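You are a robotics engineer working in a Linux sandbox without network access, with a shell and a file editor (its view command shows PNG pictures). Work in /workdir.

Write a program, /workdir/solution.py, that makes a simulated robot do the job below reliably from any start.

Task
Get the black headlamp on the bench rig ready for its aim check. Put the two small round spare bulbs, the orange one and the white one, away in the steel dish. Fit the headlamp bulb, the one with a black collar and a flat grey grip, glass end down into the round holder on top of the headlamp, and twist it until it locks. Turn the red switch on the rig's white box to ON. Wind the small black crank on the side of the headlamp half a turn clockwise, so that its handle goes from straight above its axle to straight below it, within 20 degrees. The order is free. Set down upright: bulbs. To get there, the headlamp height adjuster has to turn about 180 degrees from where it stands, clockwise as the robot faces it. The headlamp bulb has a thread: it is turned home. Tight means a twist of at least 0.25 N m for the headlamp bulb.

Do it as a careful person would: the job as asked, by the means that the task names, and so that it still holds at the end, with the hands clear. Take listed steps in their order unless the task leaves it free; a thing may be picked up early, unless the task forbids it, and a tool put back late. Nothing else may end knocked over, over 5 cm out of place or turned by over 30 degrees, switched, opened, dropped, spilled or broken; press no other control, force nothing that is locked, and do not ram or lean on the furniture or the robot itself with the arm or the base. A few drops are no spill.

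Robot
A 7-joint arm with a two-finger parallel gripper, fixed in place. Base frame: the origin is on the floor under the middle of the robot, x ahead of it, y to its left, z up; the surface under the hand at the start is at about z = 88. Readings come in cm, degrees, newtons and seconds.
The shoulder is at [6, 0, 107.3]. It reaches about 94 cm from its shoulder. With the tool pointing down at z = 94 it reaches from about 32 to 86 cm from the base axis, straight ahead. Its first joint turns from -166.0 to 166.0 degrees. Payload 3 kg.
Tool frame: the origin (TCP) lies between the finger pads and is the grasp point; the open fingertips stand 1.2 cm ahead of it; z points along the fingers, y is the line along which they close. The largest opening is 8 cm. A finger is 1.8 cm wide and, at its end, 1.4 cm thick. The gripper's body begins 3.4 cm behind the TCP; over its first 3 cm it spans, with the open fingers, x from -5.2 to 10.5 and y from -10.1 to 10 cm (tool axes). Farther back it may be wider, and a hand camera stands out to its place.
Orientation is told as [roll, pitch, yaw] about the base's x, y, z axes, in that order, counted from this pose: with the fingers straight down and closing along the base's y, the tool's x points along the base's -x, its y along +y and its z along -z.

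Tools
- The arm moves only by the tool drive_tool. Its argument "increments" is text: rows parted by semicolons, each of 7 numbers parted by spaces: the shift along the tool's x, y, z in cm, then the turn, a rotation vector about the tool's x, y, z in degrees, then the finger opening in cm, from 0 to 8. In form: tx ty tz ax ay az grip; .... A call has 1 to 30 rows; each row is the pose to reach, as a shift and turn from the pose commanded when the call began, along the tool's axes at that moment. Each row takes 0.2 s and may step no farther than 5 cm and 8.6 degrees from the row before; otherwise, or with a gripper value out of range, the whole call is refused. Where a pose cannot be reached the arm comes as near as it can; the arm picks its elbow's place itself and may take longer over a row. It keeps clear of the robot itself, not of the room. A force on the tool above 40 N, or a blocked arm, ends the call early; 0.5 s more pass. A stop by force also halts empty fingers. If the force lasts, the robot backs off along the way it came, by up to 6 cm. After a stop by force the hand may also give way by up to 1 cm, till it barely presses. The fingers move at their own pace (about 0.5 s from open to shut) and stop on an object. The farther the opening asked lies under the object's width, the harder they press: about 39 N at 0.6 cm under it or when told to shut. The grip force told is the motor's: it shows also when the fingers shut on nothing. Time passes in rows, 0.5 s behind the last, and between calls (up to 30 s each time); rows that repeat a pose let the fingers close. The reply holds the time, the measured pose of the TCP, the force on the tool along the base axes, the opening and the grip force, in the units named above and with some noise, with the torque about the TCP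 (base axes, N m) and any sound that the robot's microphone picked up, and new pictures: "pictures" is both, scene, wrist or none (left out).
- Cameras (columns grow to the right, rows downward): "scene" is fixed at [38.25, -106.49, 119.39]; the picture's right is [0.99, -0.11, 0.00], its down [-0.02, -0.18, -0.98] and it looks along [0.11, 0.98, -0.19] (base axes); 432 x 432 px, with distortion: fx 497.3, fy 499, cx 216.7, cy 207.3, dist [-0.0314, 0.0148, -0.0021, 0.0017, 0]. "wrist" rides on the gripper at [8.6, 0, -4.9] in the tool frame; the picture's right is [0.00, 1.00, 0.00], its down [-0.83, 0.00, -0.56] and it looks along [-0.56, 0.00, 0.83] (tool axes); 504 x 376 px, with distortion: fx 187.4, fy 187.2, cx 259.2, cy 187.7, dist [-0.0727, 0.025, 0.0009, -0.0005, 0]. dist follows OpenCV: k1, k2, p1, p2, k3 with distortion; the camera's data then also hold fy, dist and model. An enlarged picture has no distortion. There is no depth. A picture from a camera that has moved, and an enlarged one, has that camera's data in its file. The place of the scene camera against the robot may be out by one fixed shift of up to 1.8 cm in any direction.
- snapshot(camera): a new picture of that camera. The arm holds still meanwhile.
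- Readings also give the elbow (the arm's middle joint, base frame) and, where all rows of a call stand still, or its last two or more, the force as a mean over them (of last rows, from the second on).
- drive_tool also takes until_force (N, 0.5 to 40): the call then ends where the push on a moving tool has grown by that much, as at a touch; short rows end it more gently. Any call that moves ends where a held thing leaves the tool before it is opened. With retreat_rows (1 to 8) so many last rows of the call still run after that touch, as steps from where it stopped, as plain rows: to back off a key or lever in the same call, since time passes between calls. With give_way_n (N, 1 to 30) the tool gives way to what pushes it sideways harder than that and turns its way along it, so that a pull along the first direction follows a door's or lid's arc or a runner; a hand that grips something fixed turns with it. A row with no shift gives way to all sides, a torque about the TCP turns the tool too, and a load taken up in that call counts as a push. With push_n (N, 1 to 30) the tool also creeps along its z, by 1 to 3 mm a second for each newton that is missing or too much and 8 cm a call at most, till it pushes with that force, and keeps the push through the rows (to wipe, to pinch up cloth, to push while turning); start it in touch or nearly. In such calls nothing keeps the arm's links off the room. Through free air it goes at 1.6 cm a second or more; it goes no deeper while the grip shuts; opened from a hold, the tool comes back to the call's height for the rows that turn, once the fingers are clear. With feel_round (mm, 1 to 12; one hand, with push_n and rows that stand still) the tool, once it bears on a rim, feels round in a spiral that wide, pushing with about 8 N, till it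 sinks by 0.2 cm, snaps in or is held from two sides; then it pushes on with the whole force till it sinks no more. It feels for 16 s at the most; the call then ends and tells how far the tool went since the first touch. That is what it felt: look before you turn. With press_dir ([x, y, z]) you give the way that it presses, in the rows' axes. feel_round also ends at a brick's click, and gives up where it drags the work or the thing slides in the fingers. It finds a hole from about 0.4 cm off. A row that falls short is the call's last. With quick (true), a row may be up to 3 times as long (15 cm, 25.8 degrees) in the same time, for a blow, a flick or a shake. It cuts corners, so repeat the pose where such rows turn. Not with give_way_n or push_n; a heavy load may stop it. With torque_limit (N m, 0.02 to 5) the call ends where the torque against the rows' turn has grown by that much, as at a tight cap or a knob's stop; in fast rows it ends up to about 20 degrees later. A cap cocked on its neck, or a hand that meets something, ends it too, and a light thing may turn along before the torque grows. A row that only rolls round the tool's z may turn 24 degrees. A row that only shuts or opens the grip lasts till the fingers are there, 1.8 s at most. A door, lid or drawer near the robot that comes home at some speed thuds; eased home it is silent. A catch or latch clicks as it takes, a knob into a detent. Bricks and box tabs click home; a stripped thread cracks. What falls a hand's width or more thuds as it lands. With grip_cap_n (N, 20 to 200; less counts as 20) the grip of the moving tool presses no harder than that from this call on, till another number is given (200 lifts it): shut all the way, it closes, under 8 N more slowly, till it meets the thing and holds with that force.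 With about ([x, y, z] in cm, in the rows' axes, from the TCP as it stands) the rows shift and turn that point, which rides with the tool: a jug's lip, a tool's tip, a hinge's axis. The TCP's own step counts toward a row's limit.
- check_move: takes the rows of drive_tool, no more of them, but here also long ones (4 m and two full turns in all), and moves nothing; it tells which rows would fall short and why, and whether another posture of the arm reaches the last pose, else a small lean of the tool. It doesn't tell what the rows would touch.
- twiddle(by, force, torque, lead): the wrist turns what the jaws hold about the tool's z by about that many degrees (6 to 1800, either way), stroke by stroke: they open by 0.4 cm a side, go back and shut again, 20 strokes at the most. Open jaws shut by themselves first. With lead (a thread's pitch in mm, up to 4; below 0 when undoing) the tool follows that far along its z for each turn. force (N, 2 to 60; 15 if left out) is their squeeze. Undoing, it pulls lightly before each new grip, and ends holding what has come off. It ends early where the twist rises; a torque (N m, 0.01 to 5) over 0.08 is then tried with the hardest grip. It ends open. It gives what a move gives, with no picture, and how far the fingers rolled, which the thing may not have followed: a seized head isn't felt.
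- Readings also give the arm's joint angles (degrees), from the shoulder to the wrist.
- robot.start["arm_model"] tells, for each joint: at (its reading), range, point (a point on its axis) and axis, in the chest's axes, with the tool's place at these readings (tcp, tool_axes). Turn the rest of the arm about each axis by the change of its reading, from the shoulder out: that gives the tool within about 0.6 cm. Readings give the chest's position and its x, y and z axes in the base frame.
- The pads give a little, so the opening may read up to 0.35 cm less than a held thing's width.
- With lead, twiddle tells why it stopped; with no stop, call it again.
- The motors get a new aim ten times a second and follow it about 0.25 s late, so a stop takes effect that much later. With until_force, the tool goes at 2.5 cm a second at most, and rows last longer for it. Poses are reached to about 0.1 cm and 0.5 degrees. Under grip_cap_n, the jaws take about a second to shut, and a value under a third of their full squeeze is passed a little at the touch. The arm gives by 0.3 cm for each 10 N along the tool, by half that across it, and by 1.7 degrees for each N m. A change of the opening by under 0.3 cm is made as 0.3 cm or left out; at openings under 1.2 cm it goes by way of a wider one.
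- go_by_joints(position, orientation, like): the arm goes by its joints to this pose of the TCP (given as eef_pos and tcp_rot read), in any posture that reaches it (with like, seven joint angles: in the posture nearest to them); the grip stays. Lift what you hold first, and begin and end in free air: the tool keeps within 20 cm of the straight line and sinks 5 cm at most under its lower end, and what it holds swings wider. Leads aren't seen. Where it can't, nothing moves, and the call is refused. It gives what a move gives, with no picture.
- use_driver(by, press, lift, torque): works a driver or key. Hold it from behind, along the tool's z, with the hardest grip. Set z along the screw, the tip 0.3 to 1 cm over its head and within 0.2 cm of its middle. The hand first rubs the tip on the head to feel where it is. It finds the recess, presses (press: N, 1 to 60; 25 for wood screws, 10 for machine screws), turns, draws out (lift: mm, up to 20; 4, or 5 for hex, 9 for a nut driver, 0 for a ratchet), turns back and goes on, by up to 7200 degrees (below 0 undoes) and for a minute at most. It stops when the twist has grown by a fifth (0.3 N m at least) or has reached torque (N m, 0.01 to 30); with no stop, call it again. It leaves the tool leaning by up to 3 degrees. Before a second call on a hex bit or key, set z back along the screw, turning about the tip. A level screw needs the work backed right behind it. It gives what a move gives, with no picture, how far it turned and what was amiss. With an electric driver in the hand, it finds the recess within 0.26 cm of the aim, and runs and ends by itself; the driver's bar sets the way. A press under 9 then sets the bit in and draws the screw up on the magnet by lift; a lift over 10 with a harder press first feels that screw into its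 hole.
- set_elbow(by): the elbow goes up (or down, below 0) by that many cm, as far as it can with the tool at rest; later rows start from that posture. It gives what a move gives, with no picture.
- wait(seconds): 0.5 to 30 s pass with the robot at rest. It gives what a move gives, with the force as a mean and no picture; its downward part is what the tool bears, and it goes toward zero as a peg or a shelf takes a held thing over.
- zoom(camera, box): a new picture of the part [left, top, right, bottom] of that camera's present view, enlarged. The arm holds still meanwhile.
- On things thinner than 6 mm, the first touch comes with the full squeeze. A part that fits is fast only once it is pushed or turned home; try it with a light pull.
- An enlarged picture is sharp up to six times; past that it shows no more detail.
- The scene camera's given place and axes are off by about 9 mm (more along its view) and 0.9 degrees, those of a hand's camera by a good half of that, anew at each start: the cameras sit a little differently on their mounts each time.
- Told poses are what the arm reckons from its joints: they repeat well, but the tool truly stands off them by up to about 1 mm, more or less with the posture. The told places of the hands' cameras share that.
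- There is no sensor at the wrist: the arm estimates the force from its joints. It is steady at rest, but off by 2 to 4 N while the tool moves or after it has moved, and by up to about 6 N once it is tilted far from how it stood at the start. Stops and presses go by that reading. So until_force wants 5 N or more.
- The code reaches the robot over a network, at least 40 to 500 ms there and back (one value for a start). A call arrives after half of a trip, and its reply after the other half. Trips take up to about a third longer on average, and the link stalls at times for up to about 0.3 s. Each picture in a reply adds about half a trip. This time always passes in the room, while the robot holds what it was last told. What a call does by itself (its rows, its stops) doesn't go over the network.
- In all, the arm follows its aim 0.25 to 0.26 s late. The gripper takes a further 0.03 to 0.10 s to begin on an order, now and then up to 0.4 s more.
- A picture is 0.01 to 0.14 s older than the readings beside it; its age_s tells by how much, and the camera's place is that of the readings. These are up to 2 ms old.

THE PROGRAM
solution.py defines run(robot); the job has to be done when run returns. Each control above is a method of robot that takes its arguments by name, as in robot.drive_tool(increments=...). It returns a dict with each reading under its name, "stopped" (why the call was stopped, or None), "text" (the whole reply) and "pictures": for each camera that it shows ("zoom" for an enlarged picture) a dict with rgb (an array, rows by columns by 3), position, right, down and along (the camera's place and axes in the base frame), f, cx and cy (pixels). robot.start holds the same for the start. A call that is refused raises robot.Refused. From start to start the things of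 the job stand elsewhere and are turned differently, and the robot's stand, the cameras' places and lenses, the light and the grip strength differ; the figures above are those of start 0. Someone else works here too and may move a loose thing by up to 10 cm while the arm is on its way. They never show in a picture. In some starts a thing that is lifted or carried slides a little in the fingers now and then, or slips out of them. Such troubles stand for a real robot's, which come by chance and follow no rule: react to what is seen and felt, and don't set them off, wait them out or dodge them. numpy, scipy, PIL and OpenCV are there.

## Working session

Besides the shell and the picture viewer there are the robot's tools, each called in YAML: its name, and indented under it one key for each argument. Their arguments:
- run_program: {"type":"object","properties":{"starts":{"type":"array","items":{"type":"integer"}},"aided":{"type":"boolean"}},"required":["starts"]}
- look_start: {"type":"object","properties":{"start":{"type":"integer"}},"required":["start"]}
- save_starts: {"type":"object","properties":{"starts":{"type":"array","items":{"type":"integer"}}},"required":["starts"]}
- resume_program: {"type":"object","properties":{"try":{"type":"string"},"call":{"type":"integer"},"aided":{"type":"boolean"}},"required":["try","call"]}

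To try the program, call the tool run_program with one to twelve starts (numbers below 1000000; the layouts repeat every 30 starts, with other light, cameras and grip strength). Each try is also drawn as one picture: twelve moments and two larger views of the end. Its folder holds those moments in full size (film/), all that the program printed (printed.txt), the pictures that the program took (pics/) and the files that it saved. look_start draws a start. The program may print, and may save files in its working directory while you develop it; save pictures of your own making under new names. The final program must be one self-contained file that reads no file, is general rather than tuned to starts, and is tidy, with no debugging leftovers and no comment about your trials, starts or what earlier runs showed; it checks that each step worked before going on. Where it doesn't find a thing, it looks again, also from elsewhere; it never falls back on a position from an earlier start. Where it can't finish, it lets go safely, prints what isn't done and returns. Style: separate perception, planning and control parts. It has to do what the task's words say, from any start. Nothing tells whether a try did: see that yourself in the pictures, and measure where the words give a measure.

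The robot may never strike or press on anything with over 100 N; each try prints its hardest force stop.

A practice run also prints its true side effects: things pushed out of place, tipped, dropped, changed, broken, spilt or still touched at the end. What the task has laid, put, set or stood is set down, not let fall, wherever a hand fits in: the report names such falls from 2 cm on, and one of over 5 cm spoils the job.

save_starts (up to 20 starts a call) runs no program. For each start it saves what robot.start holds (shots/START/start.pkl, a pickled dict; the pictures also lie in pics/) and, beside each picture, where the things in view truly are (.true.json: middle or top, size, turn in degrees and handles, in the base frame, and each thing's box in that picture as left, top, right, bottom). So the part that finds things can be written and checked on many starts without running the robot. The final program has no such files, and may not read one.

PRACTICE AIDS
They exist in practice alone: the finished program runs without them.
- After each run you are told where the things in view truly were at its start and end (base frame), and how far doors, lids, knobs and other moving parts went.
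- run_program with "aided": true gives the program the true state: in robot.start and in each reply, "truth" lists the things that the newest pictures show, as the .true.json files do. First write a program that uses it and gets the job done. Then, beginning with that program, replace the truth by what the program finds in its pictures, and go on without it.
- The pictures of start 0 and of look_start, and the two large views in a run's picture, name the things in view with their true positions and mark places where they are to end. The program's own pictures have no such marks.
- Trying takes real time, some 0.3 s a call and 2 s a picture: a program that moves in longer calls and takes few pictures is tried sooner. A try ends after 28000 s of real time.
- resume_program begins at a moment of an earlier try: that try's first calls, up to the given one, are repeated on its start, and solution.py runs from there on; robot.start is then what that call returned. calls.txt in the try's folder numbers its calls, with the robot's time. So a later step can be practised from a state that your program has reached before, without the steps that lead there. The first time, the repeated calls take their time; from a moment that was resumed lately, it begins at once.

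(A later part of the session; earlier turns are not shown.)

```bash
cd /workdir && cat src/20_view.py src/22_calib.py src/23_fit.py
```

```text
# ======================================================================================
# Perception
# ======================================================================================

class View:
    """A picture with its camera.

    `mount` corrects the told place of the camera; `hand` holds spheres that block its sight.
    """

    def __init__(self, picture, mount=Pose(), hand=()):
        self.rgb = np.ascontiguousarray(picture["rgb"])
        axes = np.column_stack([picture["right"], picture["down"], picture["along"]])
        self.told = Pose(picture["position"], Rotation.from_matrix(axes).as_matrix())
        self.focal = np.array([picture["f"], picture.get("fy", picture["f"])], float)
        self.centre = np.array([picture["cx"], picture["cy"]], float)
        self.dist = np.array(picture.get("dist", np.zeros(5)), float)
        self.size = np.array(self.rgb.shape[1::-1])
        self.mount = mount
        self.open_sight = self._sight_past(np.reshape(hand, (-1, 4)))

    def _sight_past(self, spheres):
        """For each block of 4 by 4 pixels, whether its ray misses all the spheres."""
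        pixels = np.stack(np.meshgrid(*(np.arange(1.5, n + 4, 4) for n in self.size)), -1)
        centres = self.pose.inv()(spheres[:, :3])
        along = np.maximum(unit(self.local_rays(pixels)) @ centres.T, 0)
        return np.all(np.sum(centres ** 2, 1) - along ** 2 > (spheres[:, 3] + 0.25) ** 2, -1)

    @property
    def pose(self):
        return self.told @ self.mount

    def _distort(self, x, y):
        k1, k2, p1, p2, k3 = self.dist
        r2 = np.minimum(x * x + y * y, 4.0)
        radial = 1 + r2 * (k1 + r2 * (k2 + r2 * k3))
        return (x * radial + 2 * p1 * x * y + p2 * (r2 + 2 * x * x),
                y * radial + p1 * (r2 + 2 * y * y) + 2 * p2 * x * y)

    def project(self, points):
        local = self.pose.inv()(points)
        depth = np.maximum(local[..., 2], 1e-3)
        xy = np.stack(self._distort(local[..., 0] / depth, local[..., 1] / depth), -1)
        return xy * self.focal + self.centre

    def local_rays(self, pixels):
        seen = (np.asarray(pixels, float) - self.centre) / self.focal
        xy = seen.copy()
        for _ in range(12):
            xy += seen - np.stack(self._distort(xy[..., 0], xy[..., 1]), -1)
        return np.concatenate([xy, np.ones_like(xy[..., :1])], -1)

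    def on_plane(self, pixels, height):
        """Where the rays through these pixels meet a level plane."""
        return meet_plane(self.pose, self.local_rays(pixels), height)

    def shows(self, points, margin=2.0):
        """Whether the points lie in the picture and clear of the hand."""
        uv = self.project(points)
        inside = np.all((uv >= margin) & (uv <= self.size - 1 - margin), -1)
        inside &= self.pose.inv()(points)[..., 2] > 1.0
        blocks = (np.clip(uv, 0, self.size - 1) // 4).astype(int)
        return inside & self.open_sight[blocks[..., 1], blocks[..., 0]]

    def sample(self, image, points):
        """The values of an image of this view at the given points in space."""
        uv = self.project(points).astype(np.float32)
        flat = uv.reshape(-1, uv.shape[-2], 2)
        values = cv2.remap(image, flat[..., 0], flat[..., 1], cv2.INTER_LINEAR,
                           borderMode=cv2.BORDER_REPLICATE)
        return values.reshape(uv.shape[:-1] + image.shape[2:])

    def tones(self):
        """The picture in several tones, on a log scale; "any" holds brightness and warmth."""
        red, green, blue = np.moveaxis(np.log(self.rgb.astype(np.float32) + 8.0), -1, 0)
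        light, warm = (red + green + blue) / 3, red - blue
        light -= np.median(light)
        return {"light": light, "dark": -light, "warm": warm, "cool": -warm, "red": red - green,
                "amber": np.minimum(3 * (red - green), green - blue), "pale": light - np.abs(warm),
                "edge": 3 * np.abs(light - blur(light, 1.5)), "any": np.dstack([light, warm])}

    def pixels_per_cm(self, point):
        return self.focal[0] / max(self.pose.inv()(point)[2], 1.0)


def meet_plane(camera, local_rays, height):
    rays = local_rays @ camera.R.T
    return camera.p + rays * ((height - camera.p[2]) / rays[..., 2])[..., None]


def level_grid(frame, x_range, y_range, height, step):
    """Points of a level grid in a frame; rows run along its x and columns along its y."""
    xs, ys = np.meshgrid(np.arange(*x_range, step), np.arange(*y_range, step), indexing="ij")
    return frame(np.stack([xs, ys, np.full_like(xs, height)], -1))


def blur(image, sigma):
    return cv2.GaussianBlur(image, (0, 0), sigma)



def climb(score, guesses, spread, rounds=7, count=240):
    """The parameters that score best, sought ever closer round the best guesses so far."""
    random = np.random.default_rng(0)
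    tries = np.atleast_2d(guesses).astype(float)
    for k in range(rounds + 1):
        scores = np.concatenate([score(part) for part in np.array_split(tries, len(tries) // 2000 + 1)])
        order = np.argsort(-scores)[:8]
        best, top = tries[order], scores[order[0]]
        noise = random.normal(size=(count, tries.shape[1])) * np.multiply(spread, 0.6 ** k)
        tries = np.vstack([best, best[np.arange(count) % len(best)] + noise])
    return best[0], top

# ---- The hand camera's mount, from marks on the bench seen from several poses ---------

def bench_texture(view, grid):
    """The bench top from above with its shading taken out, and where that is valid."""
    valid = view.shows(grid) & (np.linalg.norm(grid - view.pose.p, axis=-1) < 55)
    grey = view.sample(view.tones["light"], grid)
    return blur(grey, 1.0) - blur(grey, 6.0), valid


def peak_offset(three):
    bend = three[0] - 2 * three[1] + three[2]
    return 0.5 * (three[0] - three[2]) / bend if bend < 0 else 0.0


def match_marks(first, second, reach, half=12):
    """Pairs of grid places (row, column) that show the same mark in two textures."""
    (image_a, valid_a), (image_b, valid_b) = first, second
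    window = np.ones((2 * half + 1,) * 2, np.uint8)
    usable = cv2.erode((valid_a & valid_b).astype(np.uint8), window, borderValue=0)
    corners = cv2.goodFeaturesToTrack(image_a, 60, 0.004, half, mask=usable, blockSize=15)
    padded = np.pad(image_b, reach)
    pairs = []
    for col, row in ([] if corners is None else corners.reshape(-1, 2).astype(int)):
        patch = image_a[row - half:row + half + 1, col - half:col + half + 1]
        area = padded[row - half:row + half + 1 + 2 * reach, col - half:col + half + 1 + 2 * reach]
        score = cv2.matchTemplate(area, patch, cv2.TM_CCOEFF_NORMED)
        r, c = np.unravel_index(score.argmax(), score.shape)
        if score[r, c] > 0.8 and 0 < r < 2 * reach and 0 < c < 2 * reach:
            pairs.append([row, col, row + r - reach + peak_offset(score[r - 1:r + 2, c]),
                          col + c - reach + peak_offset(score[r, c - 1:c + 2])])
    return np.reshape(pairs, (-1, 2, 2))


def calibrate_mount(views, rig):
    """Corrects the views' mount till they agree on the marks; tells on how many they do."""
    step, guess = 0.15, np.zeros(6)
    grid = level_grid(rig, BENCH_X, BENCH_Y, BENCH_Z, step)
    for reach, scales in ((22, (1.0, 0.3, 0.1)), (6, (0.1, 0.04)), (4, (0.04,))):
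        textures = [bench_texture(view, grid) for view in views]
        links = []
        for i, j in itertools.combinations(range(len(views)), 2):
            cells = match_marks(textures[i], textures[j], reach)
            points = grid[0, 0] + step * cells @ rig.R[:, :2].T
            links.append([(views[k].told, views[k].pose.inv()(points[:, side]))
                          for side, k in enumerate((i, j))])

        def misses(change):
            mount = Pose().nudged(change)
            ends = [[meet_plane(told @ mount, rays, BENCH_Z) for told, rays in link] for link in links]
            return np.concatenate([(a - b)[:, :2] for a, b in ends])

        for scale in scales:
            guess = least_squares(lambda change: np.append(misses(change), scale * change),
                                  guess, loss="cauchy", f_scale=scale).x
        for view in views:
            view.mount = Pose().nudged(guess)
    return int(np.sum(np.linalg.norm(misses(guess), axis=1) < 0.12))



# ---- Fitting the outline of a thing to pictures --------------------------------------

def outline(parts, eye, count=48):
    """For each part, points on the visible stretches of its outline and the ways outward."""
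    middles = [part.corners.mean(0) for part in parts]
    ahead = unit(np.mean(middles, 0) - eye)
    across = np.linalg.svd(ahead[None])[2][1:]

    def flat(points):
        return (100 * (points - eye) @ across.T / ((points - eye) @ ahead)[:, None]).astype(np.float32)

    rings = [part.corners[cv2.convexHull(flat(part.corners), returnPoints=False)[:, 0]] for part in parts]
    edges = []
    for ring, middle in zip(rings, middles):
        closed = np.vstack([ring, ring[:1]])
        marks = np.append(0, np.cumsum(np.linalg.norm(np.diff(flat(closed), axis=0), axis=1)))
        at = (np.arange(count) + 0.5) / count * marks[-1]
        points = np.column_stack([np.interp(at, marks, column) for column in closed.T])
        outward = unit(np.cross(np.diff(closed, axis=0)[np.searchsorted(marks, at) - 1], points - eye))
        outward *= np.sign(np.sum(outward * (points - middle), 1, keepdims=True))
        seen = np.ones(count, bool)
        for other, cover, its_middle in zip(parts, rings, middles):
            if other.solid and np.linalg.norm(its_middle - eye) < np.linalg.norm(middle - eye):
                seen &= [cv2.pointPolygonTest(flat(cover), point.tolist(), False) < 0 for point in flat(points)]
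        edges.append((points[seen], outward[seen]))
    return edges


def outline_contrast(views, parts, pose, width):
    """How much of each part's outline is seen, and a function that tells its contrast.

    The function takes small changes of the pose, and gives a row of parts for each.
    """
    probes, seen_points = [], np.full(len(parts), 4.0)
    for view in views:
        for k, (points, outward) in enumerate(outline(parts, pose.inv()(view.pose.p))):
            seen = view.shows(pose(points))
            if seen.sum() > 3:
                scale = view.pixels_per_cm(pose(points[seen]).mean(0))
                reach = max(width, 1.2 / scale) * outward[seen]
                image = blur(view.tones[parts[k].tone], max(0.6 * width * scale, 0.7))
                probes.append((view, image, k, np.vstack([points[seen] - reach, points[seen] + reach])))
                seen_points[k] += seen.sum()

    def contrast(changes):
        turns, total = from_rotvec(changes[:, 3:]), np.zeros((len(changes), len(parts)))
        for view, image, k, points in probes:
            moved = pose(np.einsum("mij,nj->mni", turns, points) + changes[:, None, :3])
            inner, outer = np.split(view.sample(image, moved), 2, axis=1)
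            step = np.linalg.norm(inner - outer, axis=-1) if image.ndim == 3 else inner - outer
            total[:, k] += np.sum(step / (np.abs(step) + 0.25), 1)
        return total / seen_points

    return seen_points, contrast


def fit(views, parts, pose, spread, widths=(0.3, 0.12, 0.05)):
    """The pose that suits the pictures best, and how well: 0 is no outline, 1 a perfect one.

    `spread` tells how far off the first pose may be, along and about its own axes.
    """
    for width in widths:
        seen_points, contrast = outline_contrast(views, parts, pose, width)
        weights = seen_points * [part.weight for part in parts]
        change, _ = climb(lambda changes: contrast(changes) @ weights, np.zeros(6),
                          np.multiply(spread, width / widths[0]), 6, 160)
        pose = pose.nudged(change)
    each = np.maximum(contrast(change[None])[0], 0.01)
    return pose, np.exp(np.average(np.log(each), weights=weights))
```

```bash
cd /workdir && cat src/24_rig.py src/26_loose.py
```

```text
# ---- The rig ---------------------------------------------------------------------------

def box_faces(xs, ys, zs):
    """Points spread over the top, the front and the sides of a box, and their normals."""
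    low, high = np.transpose([xs, ys, zs])
    shares = np.linspace(0.1, 0.9, 3)
    faces = [(low + np.insert(pair, axis, end) * (high - low), np.eye(3)[axis] * (2 * end - 1))
             for axis, end in ((0, 0), (1, 0), (1, 1), (2, 1))
             for pair in itertools.product(shares, shares)]
    return np.array(faces).transpose(1, 0, 2)


def rig_paint():
    """Patches of the rig: their tone, its least value, their points and their normals."""
    label = block([LABEL_X], np.add(LABEL_Y, (0.8, -0.8)), np.linspace(*np.add(LABEL_Z, (0.8, -0.8)), 3))
    margin = block([LABEL_X], np.add(LABEL_Y, (-1.4, 1.4)), np.linspace(*LABEL_Z, 3))
    return [("warm", 0.55, label, np.tile(-X, (6, 1))),
            ("cool", -0.4, margin, np.tile(-X, (6, 1))),
            ("light", -0.3, margin, np.tile(-X, (6, 1))),
            ("red", 0.55, SWITCH_AXLE - np.outer((0.8, 1.6, 2.4), X), np.zeros((3, 3))),
            ("dark", 0.3, *box_faces((-12, 5), (-8.5, 7), (93, 105))),
            ("cool", 0.2, *box_faces((-19, 5), (19.7, 40), (111, 118)))]


def find_rig(views):
    """The rig's rough pose, and how well its worst patch fits (-1 to 1).

    Each red spot is tried as the rig's switch, with the rig facing every way.
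    """
    patches = [([np.clip((blur(view.tones[tone], 1.2) - least) / 0.2, -1, 1) for view in views], *shape)
               for tone, least, *shape in rig_paint()]

    def fits(tries):
        turns, rows = from_rotvec(np.outer(tries[:, 2], Z)), []
        for images, points, normals in patches:
            points = np.einsum("mij,nj->mni", turns, points - SWITCH_AXLE * (X + Y))
            points += (tries * (X + Y))[:, None]
            normals = np.einsum("mij,nj->mni", turns, normals)
            total, count = 0, 2
            for view, image in zip(views, images):
                seen = view.shows(points) & (np.sum((view.pose.p - points) * normals, -1) >= 0)
                total, count = total + np.sum(view.sample(image, points) * seen, 1), count + seen.sum(1)
            rows.append(total / count)
        return np.array(rows)

    spots = [view.on_plane(pixel, SWITCH_AXLE[2]) for view in views for pixel in
             cv2.connectedComponentsWithStats(np.uint8(blur(view.tones["red"], 1.0) > 0.7))[3][1:]]
    guesses = [(*spot[:2], yaw) for spot in spots if np.linalg.norm(spot[:2]) < 120 for yaw in range(0, 360, 6)]
    if not guesses:
        return None, -1.0
    best, _ = climb(lambda tries: fits(tries).sum(0), guesses, (1.2, 1.2, 4.0))
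    return upright(best * (X + Y), best[2]) @ Pose(-SWITCH_AXLE * (X + Y)), fits(best[None]).min()

def measure_rig(rough, label_views, holder_views):
    """The rig's pose from close pictures of the switch's label and the holder, or None."""
    label, on_label = fit(label_views, [LABEL], rough @ Pose(SWITCH_AXLE), (0.5, 0.5, 0, 0, 0, 0))
    holder, on_holder = fit(holder_views, HOLDER, rough @ Pose(HOLDER_TOP * Z), (0.7, 0.7, 0.1, 0, 0, 0),
                            (0.4, 0.15, 0.06))
    misfit = np.linalg.norm((label.p - holder.p)[:2]) - np.linalg.norm(SWITCH_AXLE[:2])
    if min(on_label, on_holder) < 0.4 or abs(misfit) > 0.6:
        return None
    return upright(holder.p * (X + Y), heading(label.p - holder.p) - heading(SWITCH_AXLE))


def axle_angle(views, part, axle, angles):
    """How far a part stands turned about an axle's x, or None if it is at none of the angles."""
    fits = [fit(views, [part], axle @ Pose(R=turn(X, angle)), (0.08, 0.08, 0.08, 10, 0, 0))
            for angle in angles]
    pose, quality = max(fits, key=lambda found: found[1])
    way = axle.inv()(pose(part.corners.mean(0)))
    return np.degrees(np.arctan2(-way[1], way[2])) if quality > 0.3 else None


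# ---- Loose things ----------------------------------------------------------------------

def sees(view, points, room):
    near = np.linalg.norm(points - view.pose.p, axis=-1) < 55
    return near & view.shows(points) & ~room.hides(view.pose.p, points)


def mark_evidence(kind, view, places):
    """How strongly a view shows a thing's marks: one row for each yaw, one column a place."""
    scale = view.focal[0] / max(view.pose.p[2] - BENCH_Z, 8.0)
    groups = []
    for tone, points in kind.marks:
        image = blur(view.tones[tone], 1.0) - blur(view.tones[tone], 2.0 * scale)
        image = image / (np.abs(image) + 0.25)
        groups.append([view.sample(image, places[:, None] + points @ turn(Z, yaw).T).mean(1)
                       for yaw in kind.yaws])
    return np.min(groups, 0) + 0.3 * np.mean(groups, 0)


def spot(name, views, room, count=4):
    """Rough poses at which a thing may lie on the bench, well apart from one another."""
    kind = KINDS[name]
    places = level_grid(room.rig, (-49, -3), (-52, 52), BENCH_Z, 0.5).reshape(-1, 3)
    if name != "dish":
        places[:, 2] = room.support(places) + kind.rest_height
    places = places[room.is_free(places + 0.5 * Z, KINDS if name == "dish" else [name])]
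    middles = places + np.mean([points.mean(0)[2] for _, points in kind.marks]) * Z
    total, looks = np.zeros((len(kind.yaws), len(places))), np.full(len(places), 0.5)
    for view in views:
        seen = sees(view, middles, room)
        if seen.any():
            total[:, seen] += mark_evidence(kind, view, places[seen])
            looks += seen
    evidence, guesses = total / looks, []
    for _ in range(count):
        yaw, place = np.unravel_index(evidence.argmax(), evidence.shape)
        guesses.append(upright(places[place], kind.yaws[yaw]))
        evidence[:, np.linalg.norm(places - places[place], axis=1) < 2.5] = -np.inf
    return guesses


def recognise(name, views, room, guesses):
    """The pose near one of the guesses at which the views show a thing best, or None."""
    kind, best, least = KINDS[name], None, 0.45
    spread = (0.4, 0.4, 0, 0, 0, 12 if len(kind.yaws) > 1 else 0)
    for guess in guesses:
        seeing = [view for view in views if sees(view, guess(kind.parts[0].corners), room).mean() > 0.4]
        if seeing:
            pose, quality = fit(seeing, kind.parts, guess, spread)
            middle = pose(kind.marks[0][1])
            warmth = np.median([view.sample(view.tones["warm"], middle) for view in seeing])
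            if quality > least and kind.warmth[0] < warmth < kind.warmth[1]:
                best, least = pose, quality
    return best


def held_bulb(view, tool, held):
    """The headlamp bulb's pose in the tool frame, if it is seen near the expected one."""
    about_grip = Pose(held.inv().p * Z)
    parts = [replace(part, corners=about_grip.inv()(part.corners)) for part in KINDS["headlamp bulb"].parts]
    pose, quality = fit([view], parts, tool @ held @ about_grip, (0.3, 0.03, 0.3, 0, 5, 0))
    return tool.inv() @ pose @ about_grip.inv() if quality > 0.3 else None
```

```bash
cd /workdir && cat src/40_arm.py src/42_plan.py
```

```text
# ======================================================================================
# Planning
# ======================================================================================

def finger_spheres(opening):
    """Rows of x, y, z and radius, in the tool frame, that fill the fingers."""
    parts = ((0.45, 0.75, 0.5), (0.95, 0.75, 0.5), (0.7, -0.1, 0.65),
             (1.1, -1.2, 0.65), (1.7, -2.2, 0.65), (1.9, -3.1, 0.7))
    return np.array([(x, side * (opening / 2 + out), z, radius)
                     for side in (-1, 1) for x in (-0.45, 0.45) for out, z, radius in parts])


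def hand_spheres():
    """The same for the gripper's body, its camera and the flange."""
    rows = [(x, y, -4.9, 1.5) for x in (-0.7, 0.7) for y in np.linspace(-8.6, 8.6, 13)]
    rows += [(0, y, z, radius) for z, radius in ((-6.6, 2.6), (-8.6, 3.0))
             for y in np.linspace(radius - 10.3, 10.3 - radius, 8)]
    rows += [(-4.5, y, z, 0.85) for y in (-1.9, 0, 1.9) for z in (-5.2, -7.6)]
    rows += [(*(turn(Y, 34) @ corner + (9.25, 0, -6.5)), 0.55)
             for corner in itertools.product((-0.8, 0.8), repeat=3)]
    rows += [(7.2, 0, -7.5, 0.8), (5.8, 0, -8.2, 0.8), (4.4, 0, -8.9, 0.8)]
    rows += [(0, 0, z, 4.6) for z in (-13.5, -17, -20.7, -24.5)]
    rows += [(x, y, z, radius) for x in (-2.1, 0, 2.1)
             for y, z, radius in ((-5.6, -12.7, 2.1), (-7.8, -12.2, 1.5))]
    return np.array(rows + [(0, 8.6, -10.2, 2.0)])


HAND = hand_spheres()
NO_LOAD = np.empty((0, 4))
MAST = np.array([-14.5, 17.0, 0.0])


def sight_spheres(opening):
    """The parts of the hand that its camera sees."""
    return np.vstack([finger_spheres(opening), HAND[(HAND[:, 0] < 1) & (HAND[:, 2] > -7)]])


def placed(spheres, poses):
    """The spheres at each of the poses."""
    centres = np.array([pose(spheres[:, :3]) for pose in poses])
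    return np.dstack([centres, np.broadcast_to(spheres[:, 3], centres.shape[:2])])


def carried(name, held):
    """The spheres of a thing whose pose in the tool frame is `held`."""
    return placed(KINDS[name].spheres, [held])[0]


def lowest(spheres):
    return (spheres[..., 2] - spheres[..., 3]).min(-1)


def outside(beyond):
    """Signed distance from a box, given how far a point lies beyond it along each axis."""
    return np.linalg.norm(np.maximum(beyond, 0), axis=-1) + np.minimum(beyond.max(-1), 0)


class Kinematics:
    """The arm's chain, for trying a way before it is driven."""

    STRAIGHT_ELBOW = 27.0

    def __init__(self, start):
        model = start["arm_model"]
        chest = Pose(start["chest position"], np.transpose(start["chest axes"]))
        self.at = np.array(model["at"])
        self.low, self.high = np.transpose(model["range"])
        self.low[3] = self.STRAIGHT_ELBOW
        self.points = chest(model["point"])
        self.axes = unit(model["axis"]) @ chest.R.T
        tool_axes = Rotation.from_matrix(np.transpose(model["tool_axes"])).as_matrix()
        self.tool = chest @ Pose(model["tcp"], tool_axes)
        self.shoulder = self.points[0]

    def chain(self, joints):
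        """The tool's pose, and a point and the direction of each joint's axis."""
        turns = from_rotvec(self.axes * (joints - self.at)[:, None])
        R, p = np.eye(3), np.zeros(3)
        points, axes = np.empty((7, 3)), np.empty((7, 3))
        for k in range(7):
            points[k], axes[k] = R @ self.points[k] + p, R @ self.axes[k]
            R = R @ turns[k]
            p = points[k] - R @ self.points[k]
        return Pose(p, R) @ self.tool, points, axes

    def jacobian(self, joints):
        tool, points, axes = self.chain(joints)
        return tool, np.vstack([np.cross(axes, tool.p - points).T / 50, axes.T])

    def follow(self, joints, goal):
        """The joints that reach a nearby pose with the least motion, or None."""
        for _ in range(12):
            tool, J = self.jacobian(joints)
            error = np.append((goal.p - tool.p) / 50, np.radians(rotvec(goal.R @ tool.R.T)))
            if np.abs(error).max() < 1e-3:
                return joints
            step = J.T @ np.linalg.solve(J @ J.T + 1e-4 * np.eye(6), error)
            joints = joints + np.degrees(step) * min(1.0, 0.3 / np.abs(step).max())
        return None

    def track(self, joints, poses):
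        """The joints at each of the poses in turn, or None if one is out of reach."""
        track = []
        for pose in poses:
            joints = self.follow(joints, pose)
            if joints is None or self.margin(joints) < 0:
                return None
            track.append(joints)
        return track

    def plain_posture(self, goal):
        """Joints for a pose with the elbow up over the arm's plane, or None."""
        joints = np.array([heading(goal.p - self.shoulder), -10, 0, 110, 0, 80, 0])
        tool = self.chain(joints)[0]
        joints[6] -= wrap(heading(goal.R[:, 1]) - heading(tool.R[:, 1]))
        for pose in subdivide([self.chain(joints)[0], goal], 10, 15):
            joints = self.follow(joints, pose)
            if joints is None:
                return None
        middle = (self.low[6] + self.high[6]) / 2
        return np.append(joints[:6], middle + wrap(joints[6] - middle))

    def swivels(self, joints, goal, steps=5):
        """These joints, then others for the same pose with the elbow ever farther out."""
        yield joints
        way = np.linalg.svd(self.jacobian(joints)[1])[2][-1]
        fronts = [(joints, way), (joints, -way)]
        for _ in range(steps):
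            reached, fronts = fronts, []
            for joints, last_way in reached:
                way = np.linalg.svd(self.jacobian(joints)[1])[2][-1]
                way *= np.sign(way @ last_way)
                joints = self.follow(joints + 20 * way, goal)
                if joints is not None:
                    fronts.append((joints, way))
                    yield joints

    def margin(self, joints):
        """Degrees left to the nearest joint limit or to the stretched elbow."""
        return min((joints - self.low).min(), (self.high - joints).min())

    def link_spheres(self, joints):
        """Spheres that fill the wrist, the forearm and the elbow."""
        _, points, axes = self.chain(joints)
        wrist, along, side = points[5], axes[4], axes[5]
        parts = ((0, -0.8, 5.0), (0, 4, 5.2), (0, 8.2, 5.0), (6, 9, 3.4), (11, 8.3, 3.4),
                 (17, 5, 4.6), (22, 0, 5.8), (30, 0, 5.8))
        rows = [(*(wrist - back * along + out * side), radius) for back, out, radius in parts]
        return np.array(rows + [(*points[3], 8.5), (*(points[0] + 24 * axes[2]), 6.5)])


def crank_handle(angle, x):
    """The handle's axis at depth x, with the crank wound clockwise from straight up."""
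    return x * X + CRANK_AXLE * (Y + Z) + CRANK_RADIUS * turn(X, angle)[:, 2]


class Room:
    """The rig with what stands round it, as obstacles."""

    def __init__(self, rig, shoulder):
        self.things, self.crank = {}, 0.0
        self.tubes = {"robot": Tube(Pose(shoulder * (X + Y)), 10.0, shoulder[2] + 6),
                      "mast": Tube(Pose(MAST), 3.0, 165.0),
                      "mast head": Tube(Pose(MAST + 152 * Z), 10.0, 16.0)}
        self.set_rig(rig)

    def set_rig(self, rig):
        self.rig = rig
        self.tubes["holder"] = Tube(rig @ Pose(100 * Z), HOLDER_RADIUS, HOLDER_TOP - 100)
        self.tubes["switch"] = Tube(rig @ Pose(SWITCH_AXLE, turn(Y, -90)), 2.0, 2.9)
        self.tubes["hub"] = Tube(rig @ Pose(CRANK_AXLE, turn(Y, -90)), 1.35, 2.9)
        self.set_crank(self.crank)

    def set_crank(self, angle):
        self.crank = angle
        root = Pose(crank_handle(angle, CRANK_AXLE[0]), turn(Y, -90))
        self.tubes["handle"] = Tube(self.rig @ root, HANDLE_RADIUS, CRANK_AXLE[0] - HANDLE_X[0])

    def put(self, name, pose):
        hull = KINDS[name].hull
        self.things[name], self.tubes[name] = pose, replace(hull, frame=pose @ hull.frame)

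    def remove(self, name):
        self.things.pop(name, None)
        self.tubes.pop(name, None)

    def in_dish(self, points):
        dish = self.things.get("dish", Pose(np.full(3, np.inf)))
        return np.linalg.norm((points - dish.p)[..., :2], axis=-1) < DISH_BORE

    def floor(self):
        """The height above which the hand is clear of loose things, wherever they are."""
        bulb = self.things.get("headlamp bulb")
        standing = bulb is not None and bulb.p[2] < BENCH_Z + 5
        return BENCH_Z + (TAB_TOP if standing else DISH_HEIGHT) + 0.5

    def gaps(self, spheres, ignore=()):
        """The distance of each sphere from each obstacle."""
        centres, radii, gaps = spheres[..., :3], spheres[..., 3], {}
        in_rig = self.rig.inv()(centres)
        for name, (low, high) in FIXTURES.items():
            if name not in ignore:
                gaps[name] = outside(np.maximum(low - in_rig, in_rig - high)) - radii
        for name, tube in self.tubes.items():
            if name not in ignore:
                x, y, z = np.moveaxis(tube.frame.inv()(centres), -1, 0)
                r = np.hypot(x, y)
                bore = tube.bore + tube.flare * z / tube.length if tube.bore else -np.inf
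                across = np.maximum(r - tube.radius, bore - r)
                gaps[name] = outside(np.stack([across, np.maximum(-z, z - tube.length)], -1)) - radii
        return gaps

    def clearance(self, spheres, ignore=()):
        """The least gap within each set of spheres."""
        return np.min([gap.min(-1) for gap in self.gaps(spheres, ignore).values()], 0)

    def is_free(self, points, ignore):
        """Whether there is room for a small thing at each of the points."""
        spheres = np.column_stack([points, np.full(len(points), 0.4)])
        return self.clearance(spheres[:, None], ignore) > 0

    def support(self, points):
        """The height of what a small thing would lie on at each of the points."""
        x, y, _ = np.moveaxis(self.rig.inv()(points), -1, 0)
        height = BENCH_Z + DISH_FLOOR * self.in_dish(points)
        for low, high in (FIXTURES["rig plate"], FIXTURES["blue plate"]):
            height = np.where((x > low[0]) & (y > low[1]) & (y < high[1]), high[2], height)
        return height

    def hides(self, eye, points):
        """Whether one of the big boxes lies between a camera and each point."""
        eye, points = self.rig.inv()(eye), self.rig.inv()(points)
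        hidden = np.zeros(points.shape[:-1], bool)
        for name in ("white box", "headlamp", "blue box", "blue controls"):
            low, high = ((np.array(corner) - eye) / (points - eye + 1e-9) for corner in FIXTURES[name])
            enters, leaves = np.minimum(low, high).max(-1), np.maximum(low, high).min(-1)
            hidden |= (enters < leaves) & (enters < 1) & (leaves > 0)
        return hidden



# ---- Choosing among manoeuvres, and the way to them ----------------------------------

@dataclass
class Leg:
    """Poses to go through: the opening, what fingers and load may touch, and what moves along."""
    poses: list
    opening: float
    touches: tuple = ()
    load: np.ndarray = field(default_factory=lambda: NO_LOAD)
    moves: tuple = ()


@dataclass
class Manoeuvre:
    """Legs that begin at a stage in free air."""
    stage: Pose
    legs: list
    cost: float = 0.0
    joints: np.ndarray = None
    clearance: float = 0.0

    def moved(self, by):
        legs = [replace(leg, poses=[by @ pose for pose in leg.poses]) for leg in self.legs]
        return replace(self, stage=by @ self.stage, legs=legs)


class Planner:
    """Tries motions on a model of the arm and the room."""

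    LEAST_CLEARANCE, GOOD_CLEARANCE = 0.3, 1.5
    LEAST_MARGIN, GOOD_MARGIN = 4.0, 18.0

    def __init__(self, arm, room):
        self.arm, self.room = arm, room

    def hand_clearance(self, poses, opening, touches=(), load=NO_LOAD, moves=()):
        """The clearance of the hand and its load at each pose."""
        front = np.vstack([finger_spheres(opening), load])
        return np.minimum(self.room.clearance(placed(HAND, poses), moves),
                          self.room.clearance(placed(front, poses), touches + moves))

    def link_clearance(self, track):
        return self.room.clearance(np.array([self.arm.link_spheres(q) for q in track])).min()

    def strain(self, clearance, margin=np.inf):
        """The cost of coming near things or joint limits."""
        if clearance < self.LEAST_CLEARANCE or margin < self.LEAST_MARGIN:
            return np.inf
        return (4 * max(self.GOOD_CLEARANCE - clearance, 0) ** 2
                + (max(self.GOOD_MARGIN - margin, 0) / 8) ** 2)

    def sweep(self, manoeuvre):
        """The poses along a manoeuvre, and the hand's least clearance there."""
        poses, clearance = [manoeuvre.stage], np.inf
        for leg in manoeuvre.legs:
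            more = subdivide([poses[-1], *leg.poses], 1.5, 8.0)
            gaps = self.hand_clearance([poses[-1], *more], leg.opening, leg.touches, leg.load, leg.moves)
            poses, clearance = poses + more, min(clearance, gaps.min())
        return poses, clearance

    def arm_strain(self, joints, poses):
        track = self.arm.track(joints, [*poses[:-1:2], poses[-1]])
        if track is None:
            return np.inf
        return self.strain(self.link_clearance(track) - 0.3, min(map(self.arm.margin, track)))

    def posture(self, poses):
        """The best joints to begin these poses with, and their strain."""
        best, least = None, np.inf
        plain = self.arm.plain_posture(poses[0])
        for rank, joints in enumerate([] if plain is None else self.arm.swivels(plain, poses[0])):
            if least <= 0.1 * rank:
                break
            strain = 0.1 * rank + self.arm_strain(joints, poses)
            if strain < least:
                best, least = joints, strain
        return best, least

    def choose(self, manoeuvres, patience=20):
        """The manoeuvre of least cost and strain; they have to come by rising cost."""
        best, least, rated = None, np.inf, []

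        def settle(bound):
            nonlocal best, least, patience
            rated.sort(key=lambda entry: entry[0])
            while rated and rated[0][0] <= bound and rated[0][0] < least - 0.2 and patience > 0:
                cost, manoeuvre, poses = rated.pop(0)
                manoeuvre.joints, strain = self.posture(poses)
                patience -= 1 if best else 0.25
                if cost + strain < least:
                    best, least = manoeuvre, cost + strain

        for manoeuvre in manoeuvres:
            if manoeuvre.cost >= least - 0.2 or patience <= 0:
                break
            poses, manoeuvre.clearance = self.sweep(manoeuvre)
            rated.append((manoeuvre.cost + self.strain(manoeuvre.clearance), manoeuvre, poses))
            settle(manoeuvre.cost + 0.5)
        settle(1e3)
        return best and replace(best, cost=least)

    def ways(self, start, goal):
        """Lists of poses from start to goal: straight, then ever farther round."""
        def drawn_back(pose, x, z):
            place = self.room.rig.inv()(pose.p)
            return Pose(self.room.rig([min(place[0], x), place[1], max(place[2], z)]), pose.R)

        swing = wrap(heading(goal.R[:, 1]) - heading(start.R[:, 1]))
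        for x, z in ((np.inf, 0), (-32, 0), (-32, 100), (np.inf, 112), (-36, 110),
                     (np.inf, 122), (-40, 122), (np.inf, 132)):
            first, last = drawn_back(start, x, z), drawn_back(goal, x, z)
            for yaw in (swing, swing - np.copysign(360, swing)):
                unswung = last.turned(Z, -yaw)
                middle = [first.toward(unswung, share).turned(Z, share * yaw)
                          for share in np.linspace(0, 1, 7)]
                yield [*middle, goal]

    def route(self, joints, start, goal, opening, load):
        """A clear way that keeps the hand above the loose things, or None."""
        ends = self.hand_clearance([start, goal], opening, load=load).min()
        wanted = min(2.5, ends - 0.15)
        parts = np.vstack([HAND, finger_spheres(opening), load])
        floor = min(self.room.floor(), lowest(placed(parts, [start, goal])).min() - 0.15)
        least_margin = min(self.LEAST_MARGIN + 4, self.arm.margin(joints) - 1)
        for way in self.ways(start, goal):
            poses = subdivide([start, *way], 3.0, 10.0)
            if (lowest(placed(parts, poses)).min() < floor
                    or self.hand_clearance(poses, opening, load=load).min() < wanted):
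                continue
            track = self.arm.track(joints, poses)
            if track and min(map(self.arm.margin, track)) > least_margin and self.link_clearance(track) > 2:
                return way
        return None
```

```bash
cd /workdir && cat src/44_moves.py src/60_driver.py src/62_pilot.py
```

```text
# ---- The manoeuvres of the job -------------------------------------------------------

def by_cost(options, cost):
    return sorted(((cost(*option), *option) for option in itertools.product(*options)))


def ways_out(rig, pose, rise):
    """Costs and pairs of poses, the nearer first, by which to leave a place low on the bench."""
    back, out = -pose.R[:, 2], -rig.R[:, 0]
    yield 0.0, pose.shifted(3 * back), pose.shifted(rise * back / back[2])
    yield 0.2, pose.shifted(3 * Z), pose.shifted(rise * Z)
    yield 0.4, pose.shifted(2.7 * Z), pose.shifted(rise * Z + 7 * out)


def spare_flip_costs(planner, name):
    """What it costs to lay a spare bulb in the dish, when it is taken from one end or the other."""
    releases = {flip: planner.choose(spare_releases(planner, name, tool_pose(0.3 * Z, flip).inv(),
                                                    planner.room.things["dish"])) for flip in (0, 180)}
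    return {flip: release.cost / 2 if release else 10.0 for flip, release in releases.items()}


def spare_grasps(planner, name, flip_costs, bulb):
    """Ways to take a spare bulb across its globe."""
    opening, touches = 2 * GLOBE_RADIUS + 1.5, ("bench", name)
    options = by_cost(
        [flip_costs, (0, -10, 10, -20, 20), range(-40, 41, 10), (0, -8, 8, -16, 16)],
        lambda flip, skew, lean, side: flip_costs[flip] + (skew / 14) ** 2 + (lean / 18) ** 2 + (side / 9) ** 2)
    grasps = []
    for _, flip, skew, lean, side in options:
        pose = tool_pose(bulb.p, heading(bulb.R[:, 0]) + skew + flip, lean)
        pose = pose.turned(pose.R[:, 0], side)
        rise = bulb.p[2] - GLOBE_RADIUS + 0.3 - lowest(placed(finger_spheres(opening), [pose]))[0]
        grasps.append(pose.shifted(rise * pose.R[:, 2] / pose.R[2, 2]))
    roomy = planner.hand_clearance(grasps, opening, touches) > planner.LEAST_CLEARANCE + 0.1
    for (cost, *_), grasp in itertools.compress(zip(options, grasps), roomy):
        for extra, near, stage in ways_out(planner.room.rig, grasp, 8.0):
            yield Manoeuvre(stage, [Leg([near, grasp], opening, touches)], cost + extra)


def spare_releases(planner, name, held, dish):
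    """Ways to lay a spare bulb level on the dish's floor, with room left for the other."""
    room, load, width = planner.room, carried(name, held), 2 * GLOBE_RADIUS
    first = not any(room.in_dish(room.things[other].p) for other in SPARES if other in room.things)
    options = by_cost([(2.9, 2.4, 1.7), range(0, 360, 30), range(0, 360, 45), (0, 0.5, 1)],
                      lambda out, bearing, skew, righted: first * (5 * (2.9 - out) + 2 * (skew != 180)) + 2 * righted)
    front, tools = np.vstack([finger_spheres(width + 1), load]), []
    for _, out, bearing, skew, righted in options:
        tool = dish @ upright(turn(Z, bearing) @ (out, 0, 0), bearing + skew) @ Pose(1.1 * X) @ held.inv()
        tool = tool.toward(tool_pose(tool.p, heading(tool.R[:, 1]) - 90), righted) if righted else tool
        tools.append(tool.shifted((BENCH_Z + DISH_FLOOR + 0.1 - lowest(placed(front, [tool]))[0]) * Z))
    gaps = planner.hand_clearance(tools, width + 1, ("bench",), load)
    for k in np.argsort([option[0] + planner.strain(gap) for option, gap in zip(options, gaps)])[:100]:
        stage = tools[k].shifted((room.floor() + 0.3 - BENCH_Z - DISH_FLOOR) * Z)
        yield Manoeuvre(stage, [Leg([tools[k]], width, ("bench",), load), Leg([stage], width + 1, ("bench",))],
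                        options[k][0] + planner.strain(gaps[k]))


def bulb_grip(lean):
    """The tool's pose on the headlamp bulb's flat grip, in that bulb's frame."""
    tip = 1.2 * np.cos(np.radians(lean)) + 0.9 * np.sin(np.radians(lean))
    return tool_pose((COLLAR_Z[1] + 0.3 + tip) * Z, 0, lean)


def squared(held):
    """The headlamp bulb's pose in the tool frame once the jaws have set its grip between them."""
    pose = held.turned(held.R[:, 2], wrap(heading(held.R[1]) - 90, 180))
    return Pose(pose.p * (X + Z), pose.R)


def bulb_fittings(rig, held):
    """Ways to lower the headlamp bulb into its holder, to twist it and to let it go."""
    load, touches = carried("headlamp bulb", held), ("holder", "headlamp", "headlamp bulb")
    for cost, azimuth in by_cost([range(26, 75, 3)], lambda azimuth: ((azimuth - 50) / 40) ** 2):
        seated = rig @ upright(SEAT_Z * Z, azimuth + 90 - heading(held.R[1])) @ held.inv()
        twist = [seated.turned(Z, -angle, rig.p) for angle in np.linspace(0, MOST_TWIST, 9)]
        yield Manoeuvre(seated.shifted((HOLDER_TOP + 2 - SEAT_Z) * Z),
                        [Leg(twist, TAB_THICKNESS, touches, load),
                         Leg([twist[-1].shifted(4 * Z)], TAB_THICKNESS + 2.4, touches)], cost)


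def bulb_lean_costs(planner):
    """The leans of the hand at which the headlamp bulb can be fitted, and what each costs."""
    fittings = {lean: planner.choose(bulb_fittings(planner.room.rig, bulb_grip(lean).inv()))
                for lean in (20, 28, 35, 42, 48)}
    return {lean: fitting.cost + (lean / 25) ** 2 for lean, fitting in fittings.items() if fitting}


def bulb_grasps(lean_costs, bulb):
    """Ways to take the standing headlamp bulb at one of the leans; the jaws turn it square."""
    options = by_cost([lean_costs, (0, 180), (0, -8, 8, -16, 16)],
                      lambda lean, flip, skew: lean_costs[lean] + (skew / 8) ** 2)
    for cost, lean, flip, skew in options:
        grasp = bulb @ upright(np.zeros(3), flip + skew) @ bulb_grip(lean)
        yield Manoeuvre(grasp.shifted(7 * Z), [Leg([grasp], TAB_THICKNESS + 2.8, ("headlamp bulb",))], cost)


def switch_turns(rig, angle):
    """Ways to take the switch's bar and turn it to ON; the jaws may begin to turn it as they shut."""
    options = by_cost([range(5, 66, 10), (0.7, 1.1, 0.3), (-16.5, -16.9)],
                      lambda lean, up, x: ((lean - 35) / 15) ** 2 + (up - 0.7) ** 2 - 2 * (x + 16.5))
    for cost, lean, up, x in options:
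        square = tool_pose(x * X + SWITCH_AXLE * (Y + Z) + up * Z, 0, lean)
        arc = [rig @ square.turned(X, roll, SWITCH_AXLE)
               for roll in np.linspace(max(angle, -30), SWITCH_ON + 3, 10)]
        stage, away = (pose @ Pose(-5 * Z) for pose in (arc[0], arc[-1]))
        yield Manoeuvre(stage, [Leg(arc[:1], 4.0, ("switch",)), Leg(arc, SWITCH_THICKNESS, ("switch",)),
                                Leg([away], 4.0, ("switch",))], cost)


def crank_strokes(rig, angle, stroke):
    """Ways to take the crank's handle and wind it on by a stroke, rolling with it."""
    options = by_cost([range(15, 76, 10), range(-30, 31, 10)],
                      lambda lean, offset: ((lean - 45) / 20) ** 2 + (offset / 15) ** 2)
    opening = 2 * HANDLE_RADIUS + 2.4
    for cost, lean, offset in options:
        grip = tool_pose(crank_handle(angle, -20.0), 0, lean).turned(X, offset - stroke / 2)
        arc = [rig @ grip.turned(X, part, CRANK_AXLE) for part in np.linspace(0, stroke, 13)]
        stage, away = (pose @ Pose(-5.5 * Z) for pose in (arc[0], arc[-1]))
        yield Manoeuvre(stage, [Leg(arc[:1], opening, ("handle",)), Leg(arc, 2 * HANDLE_RADIUS, moves=("handle",)),
                                Leg([away], opening, moves=("handle",))], cost)


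# Places (rig frame), azimuths and leans from which the hand camera looks.
SURVEY = (((-38, -8, 124), 0, 10), ((-38, -28, 112), 55, 0), ((-36, -14, 106), 85, 15),
          ((-36, -8, 112), 0, -22), ((-36, 2, 108), 0, 22), ((-38, 22, 112), -60, 0),
          ((-38, 8, 106), -95, 15), ((-34, 16, 122), 0, -5))
OVER_CRANK = ((-16, 0, 120), 0, 15)
OVER_HOLDER = ((-8, -10, 118), 45, 20)
BEFORE_SWITCH = ((-24, -34, 104), 0, 35)


def lookouts(start):
    """High poses to look out from, ever farther to both sides of where the hand began."""
    for aside in (0, -40, 0, 40, 80, 40, 0, -40, -80):
        bearing = np.clip(heading(start.p) + aside, -100, 90)
        yield tool_pose(turn(Z, bearing) @ (48, 0, 131), bearing, 28)


def station_over(rig, point):
    """A station from which the hand camera looks down on a point."""
    x, y, _ = rig.inv()(point)
    return (min(x, -29) + 1, y, 104), 0, 0


def stations(rig, station, opening):
    """A pose to look from, and stand-ins for it near by."""
    pose = rig @ tool_pose(*station)
    options = [(0, 4, -4, 8, -8), (0, 4, 9), (0, -25, 25, -50, 50)]
    for cost, x, z, yaw in by_cost(options, lambda x, z, yaw: (x * x + z * z) / 30 + (yaw / 25) ** 2):
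        yield Manoeuvre(pose.turned(Z, yaw).shifted(rig.R @ (x, 0, z)), [Leg([], opening)], cost)


# ======================================================================================
# Control
# ======================================================================================

GENTLE_GRIP, FULL_GRIP = 20, 200


class Driver:
    """The robot's controls, in terms of poses in the base frame."""

    def __init__(self, robot):
        self.robot = robot
        self.opening, self.load = 8.0, NO_LOAD
        self.read(robot.start)
        self.aim = self.pose
        self.lens = View(robot.start["pictures"]["wrist"], hand=self.in_sight())
        self.camera, self.mount = self.pose.inv() @ self.lens.told, Pose()

    def read(self, reply):
        angles = Rotation.from_euler("xyz", reply["tcp_rot"], degrees=True)
        self.pose = Pose(reply["eef_pos"], angles.as_matrix() @ FINGERS_DOWN)
        self.joints = np.array(reply["joint angles"])
        self.force = np.array(reply.get("mean force", reply["ft_force"]))
        self.torque = np.array(reply["ft_torque"])
        self.gap = reply["finger_gap"]
        self.stopped = reply["stopped"]
        self.text = reply["text"]

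    def drive(self, rows, opening=None, **options):
        """Drives through closely spaced poses; tells whether it came to the last one."""
        if opening is not None:
            self.opening = float(np.clip(opening, 0, 8))
        for first in range(0, len(rows), 30):
            part = rows[first:first + 30]
            steps = [self.aim.inv() @ pose for pose in part]
            text = ";".join(" ".join(f"{n:.3f}" for n in (*s.p, *rotvec(s.R), self.opening))
                            for s in steps)
            self.read(self.robot.drive_tool(increments=text, **options))
            distance, angle = self.pose.gap_to(part[-1])
            if not self.stopped and (distance > 1.5 or angle > 5):
                self.stopped = "it fell short"
            self.aim = self.pose if self.stopped else part[-1]
            if self.stopped:
                return False
        return True

    def move(self, *goals, step=4.0, swing=7.5, rest=0, **options):
        """Drives straight from goal to goal, by at most `step` and `swing` a row."""
        rows = subdivide([self.aim, *goals], step, swing)
        return self.drive(rows + rows[-1:] * rest, **options)

    def settle(self, goal, within=0.06):
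        """Takes out what is left of the error to a goal in free air."""
        for _ in range(3):
            distance, angle = self.pose.gap_to(goal)
            if distance < within and angle < 6 * within:
                break
            self.aim = self.pose
            self.move(goal, step=1.0, rest=1)

    def set_fingers(self, opening, **options):
        self.drive([self.aim] * 2, opening, **options)

    def set_posture(self, joints):
        """Swings the elbow toward these joint angles, with the tool staying where it is."""
        angles = Rotation.from_matrix(self.aim.R @ FINGERS_DOWN).as_euler("xyz", degrees=True)
        self.read(self.robot.go_by_joints(position=self.aim.p.tolist(),
                                          orientation=angles.tolist(), like=joints.tolist()))

    def in_sight(self, with_load=True):
        """The spheres that block the hand camera's sight."""
        spheres = np.vstack([sight_spheres(self.gap), self.load if with_load else NO_LOAD])
        return placed(spheres, [self.pose])[0]

    def look(self):
        return View(self.robot.snapshot(camera="wrist")["pictures"]["wrist"], self.mount, self.in_sight())

    def enlarge(self, point, radius, with_load=True):
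        """An enlarged picture of a ball round a point."""
        lens, local = self.lens, (self.pose @ self.camera @ self.mount).inv()(point)
        half = radius * lens.focal[0] / max(local[2], 1.0) * lens.size / lens.size.min()
        half = np.clip(half, lens.size / 14, lens.size / 2)
        middle = np.clip(lens.project(lens.pose(local)), half, lens.size - half)
        box = np.round(np.append(middle - half, middle + half)).astype(int).tolist()
        picture = self.robot.zoom(camera="wrist", box=box)["pictures"]["zoom"]
        return View(picture, self.mount, self.in_sight(with_load))


class Pilot:
    """Takes the hand through free air to where a manoeuvre begins."""

    def __init__(self, driver, planner):
        self.driver, self.planner = driver, planner

    def find_route(self, joints, goal):
        driver = self.driver
        return self.planner.route(joints, driver.aim, goal, max(driver.opening, driver.gap), driver.load)

    def travel(self, goal):
        driver, arm = self.driver, self.planner.arm
        way = self.find_route(driver.joints, goal)
        if way is None:
            for joints in list(arm.swivels(arm.follow(driver.joints, driver.aim), driver.aim, 3))[1:]:
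                if self.find_route(joints, goal) and self.swivel(joints):
                    way = self.find_route(driver.joints, goal)
                    break
        if way is None:
            raise Failed("there is no clear way for the hand")
        if not driver.move(*way, step=2.5 if len(driver.load) else 4.0):
            raise Failed(f"the arm stopped on its way ({driver.stopped})")

    def swivel(self, joints):
        """Swings the elbow over to these joints, if there is room for that."""
        driver, planner = self.driver, self.planner
        count = int(np.abs(joints - driver.joints).max() // 25) + 1
        stops = [planner.arm.follow(q, driver.aim) for q in np.linspace(driver.joints, joints, count + 1)[1:]]
        if any(q is None for q in stops) or planner.link_clearance(stops) < 1.5:
            return False
        for q in stops:
            driver.set_posture(q)
        return True

    def begin(self, manoeuvres, purpose):
        """Chooses a manoeuvre, and goes to its stage in a posture from which it can be done."""
        driver, planner = self.driver, self.planner
        manoeuvre = planner.choose(manoeuvres)
        if manoeuvre is None:
            raise Cramped(f"the hand has no room to {purpose}")
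        self.travel(manoeuvre.stage)
        poses, _ = planner.sweep(manoeuvre)
        if planner.arm_strain(driver.joints, poses) > planner.arm_strain(manoeuvre.joints, poses) + 0.5:
            self.swivel(manoeuvre.joints)
        if np.isinf(planner.arm_strain(driver.joints, poses)):
            raise Failed(f"the arm finds no posture to {purpose}")
        return manoeuvre
```

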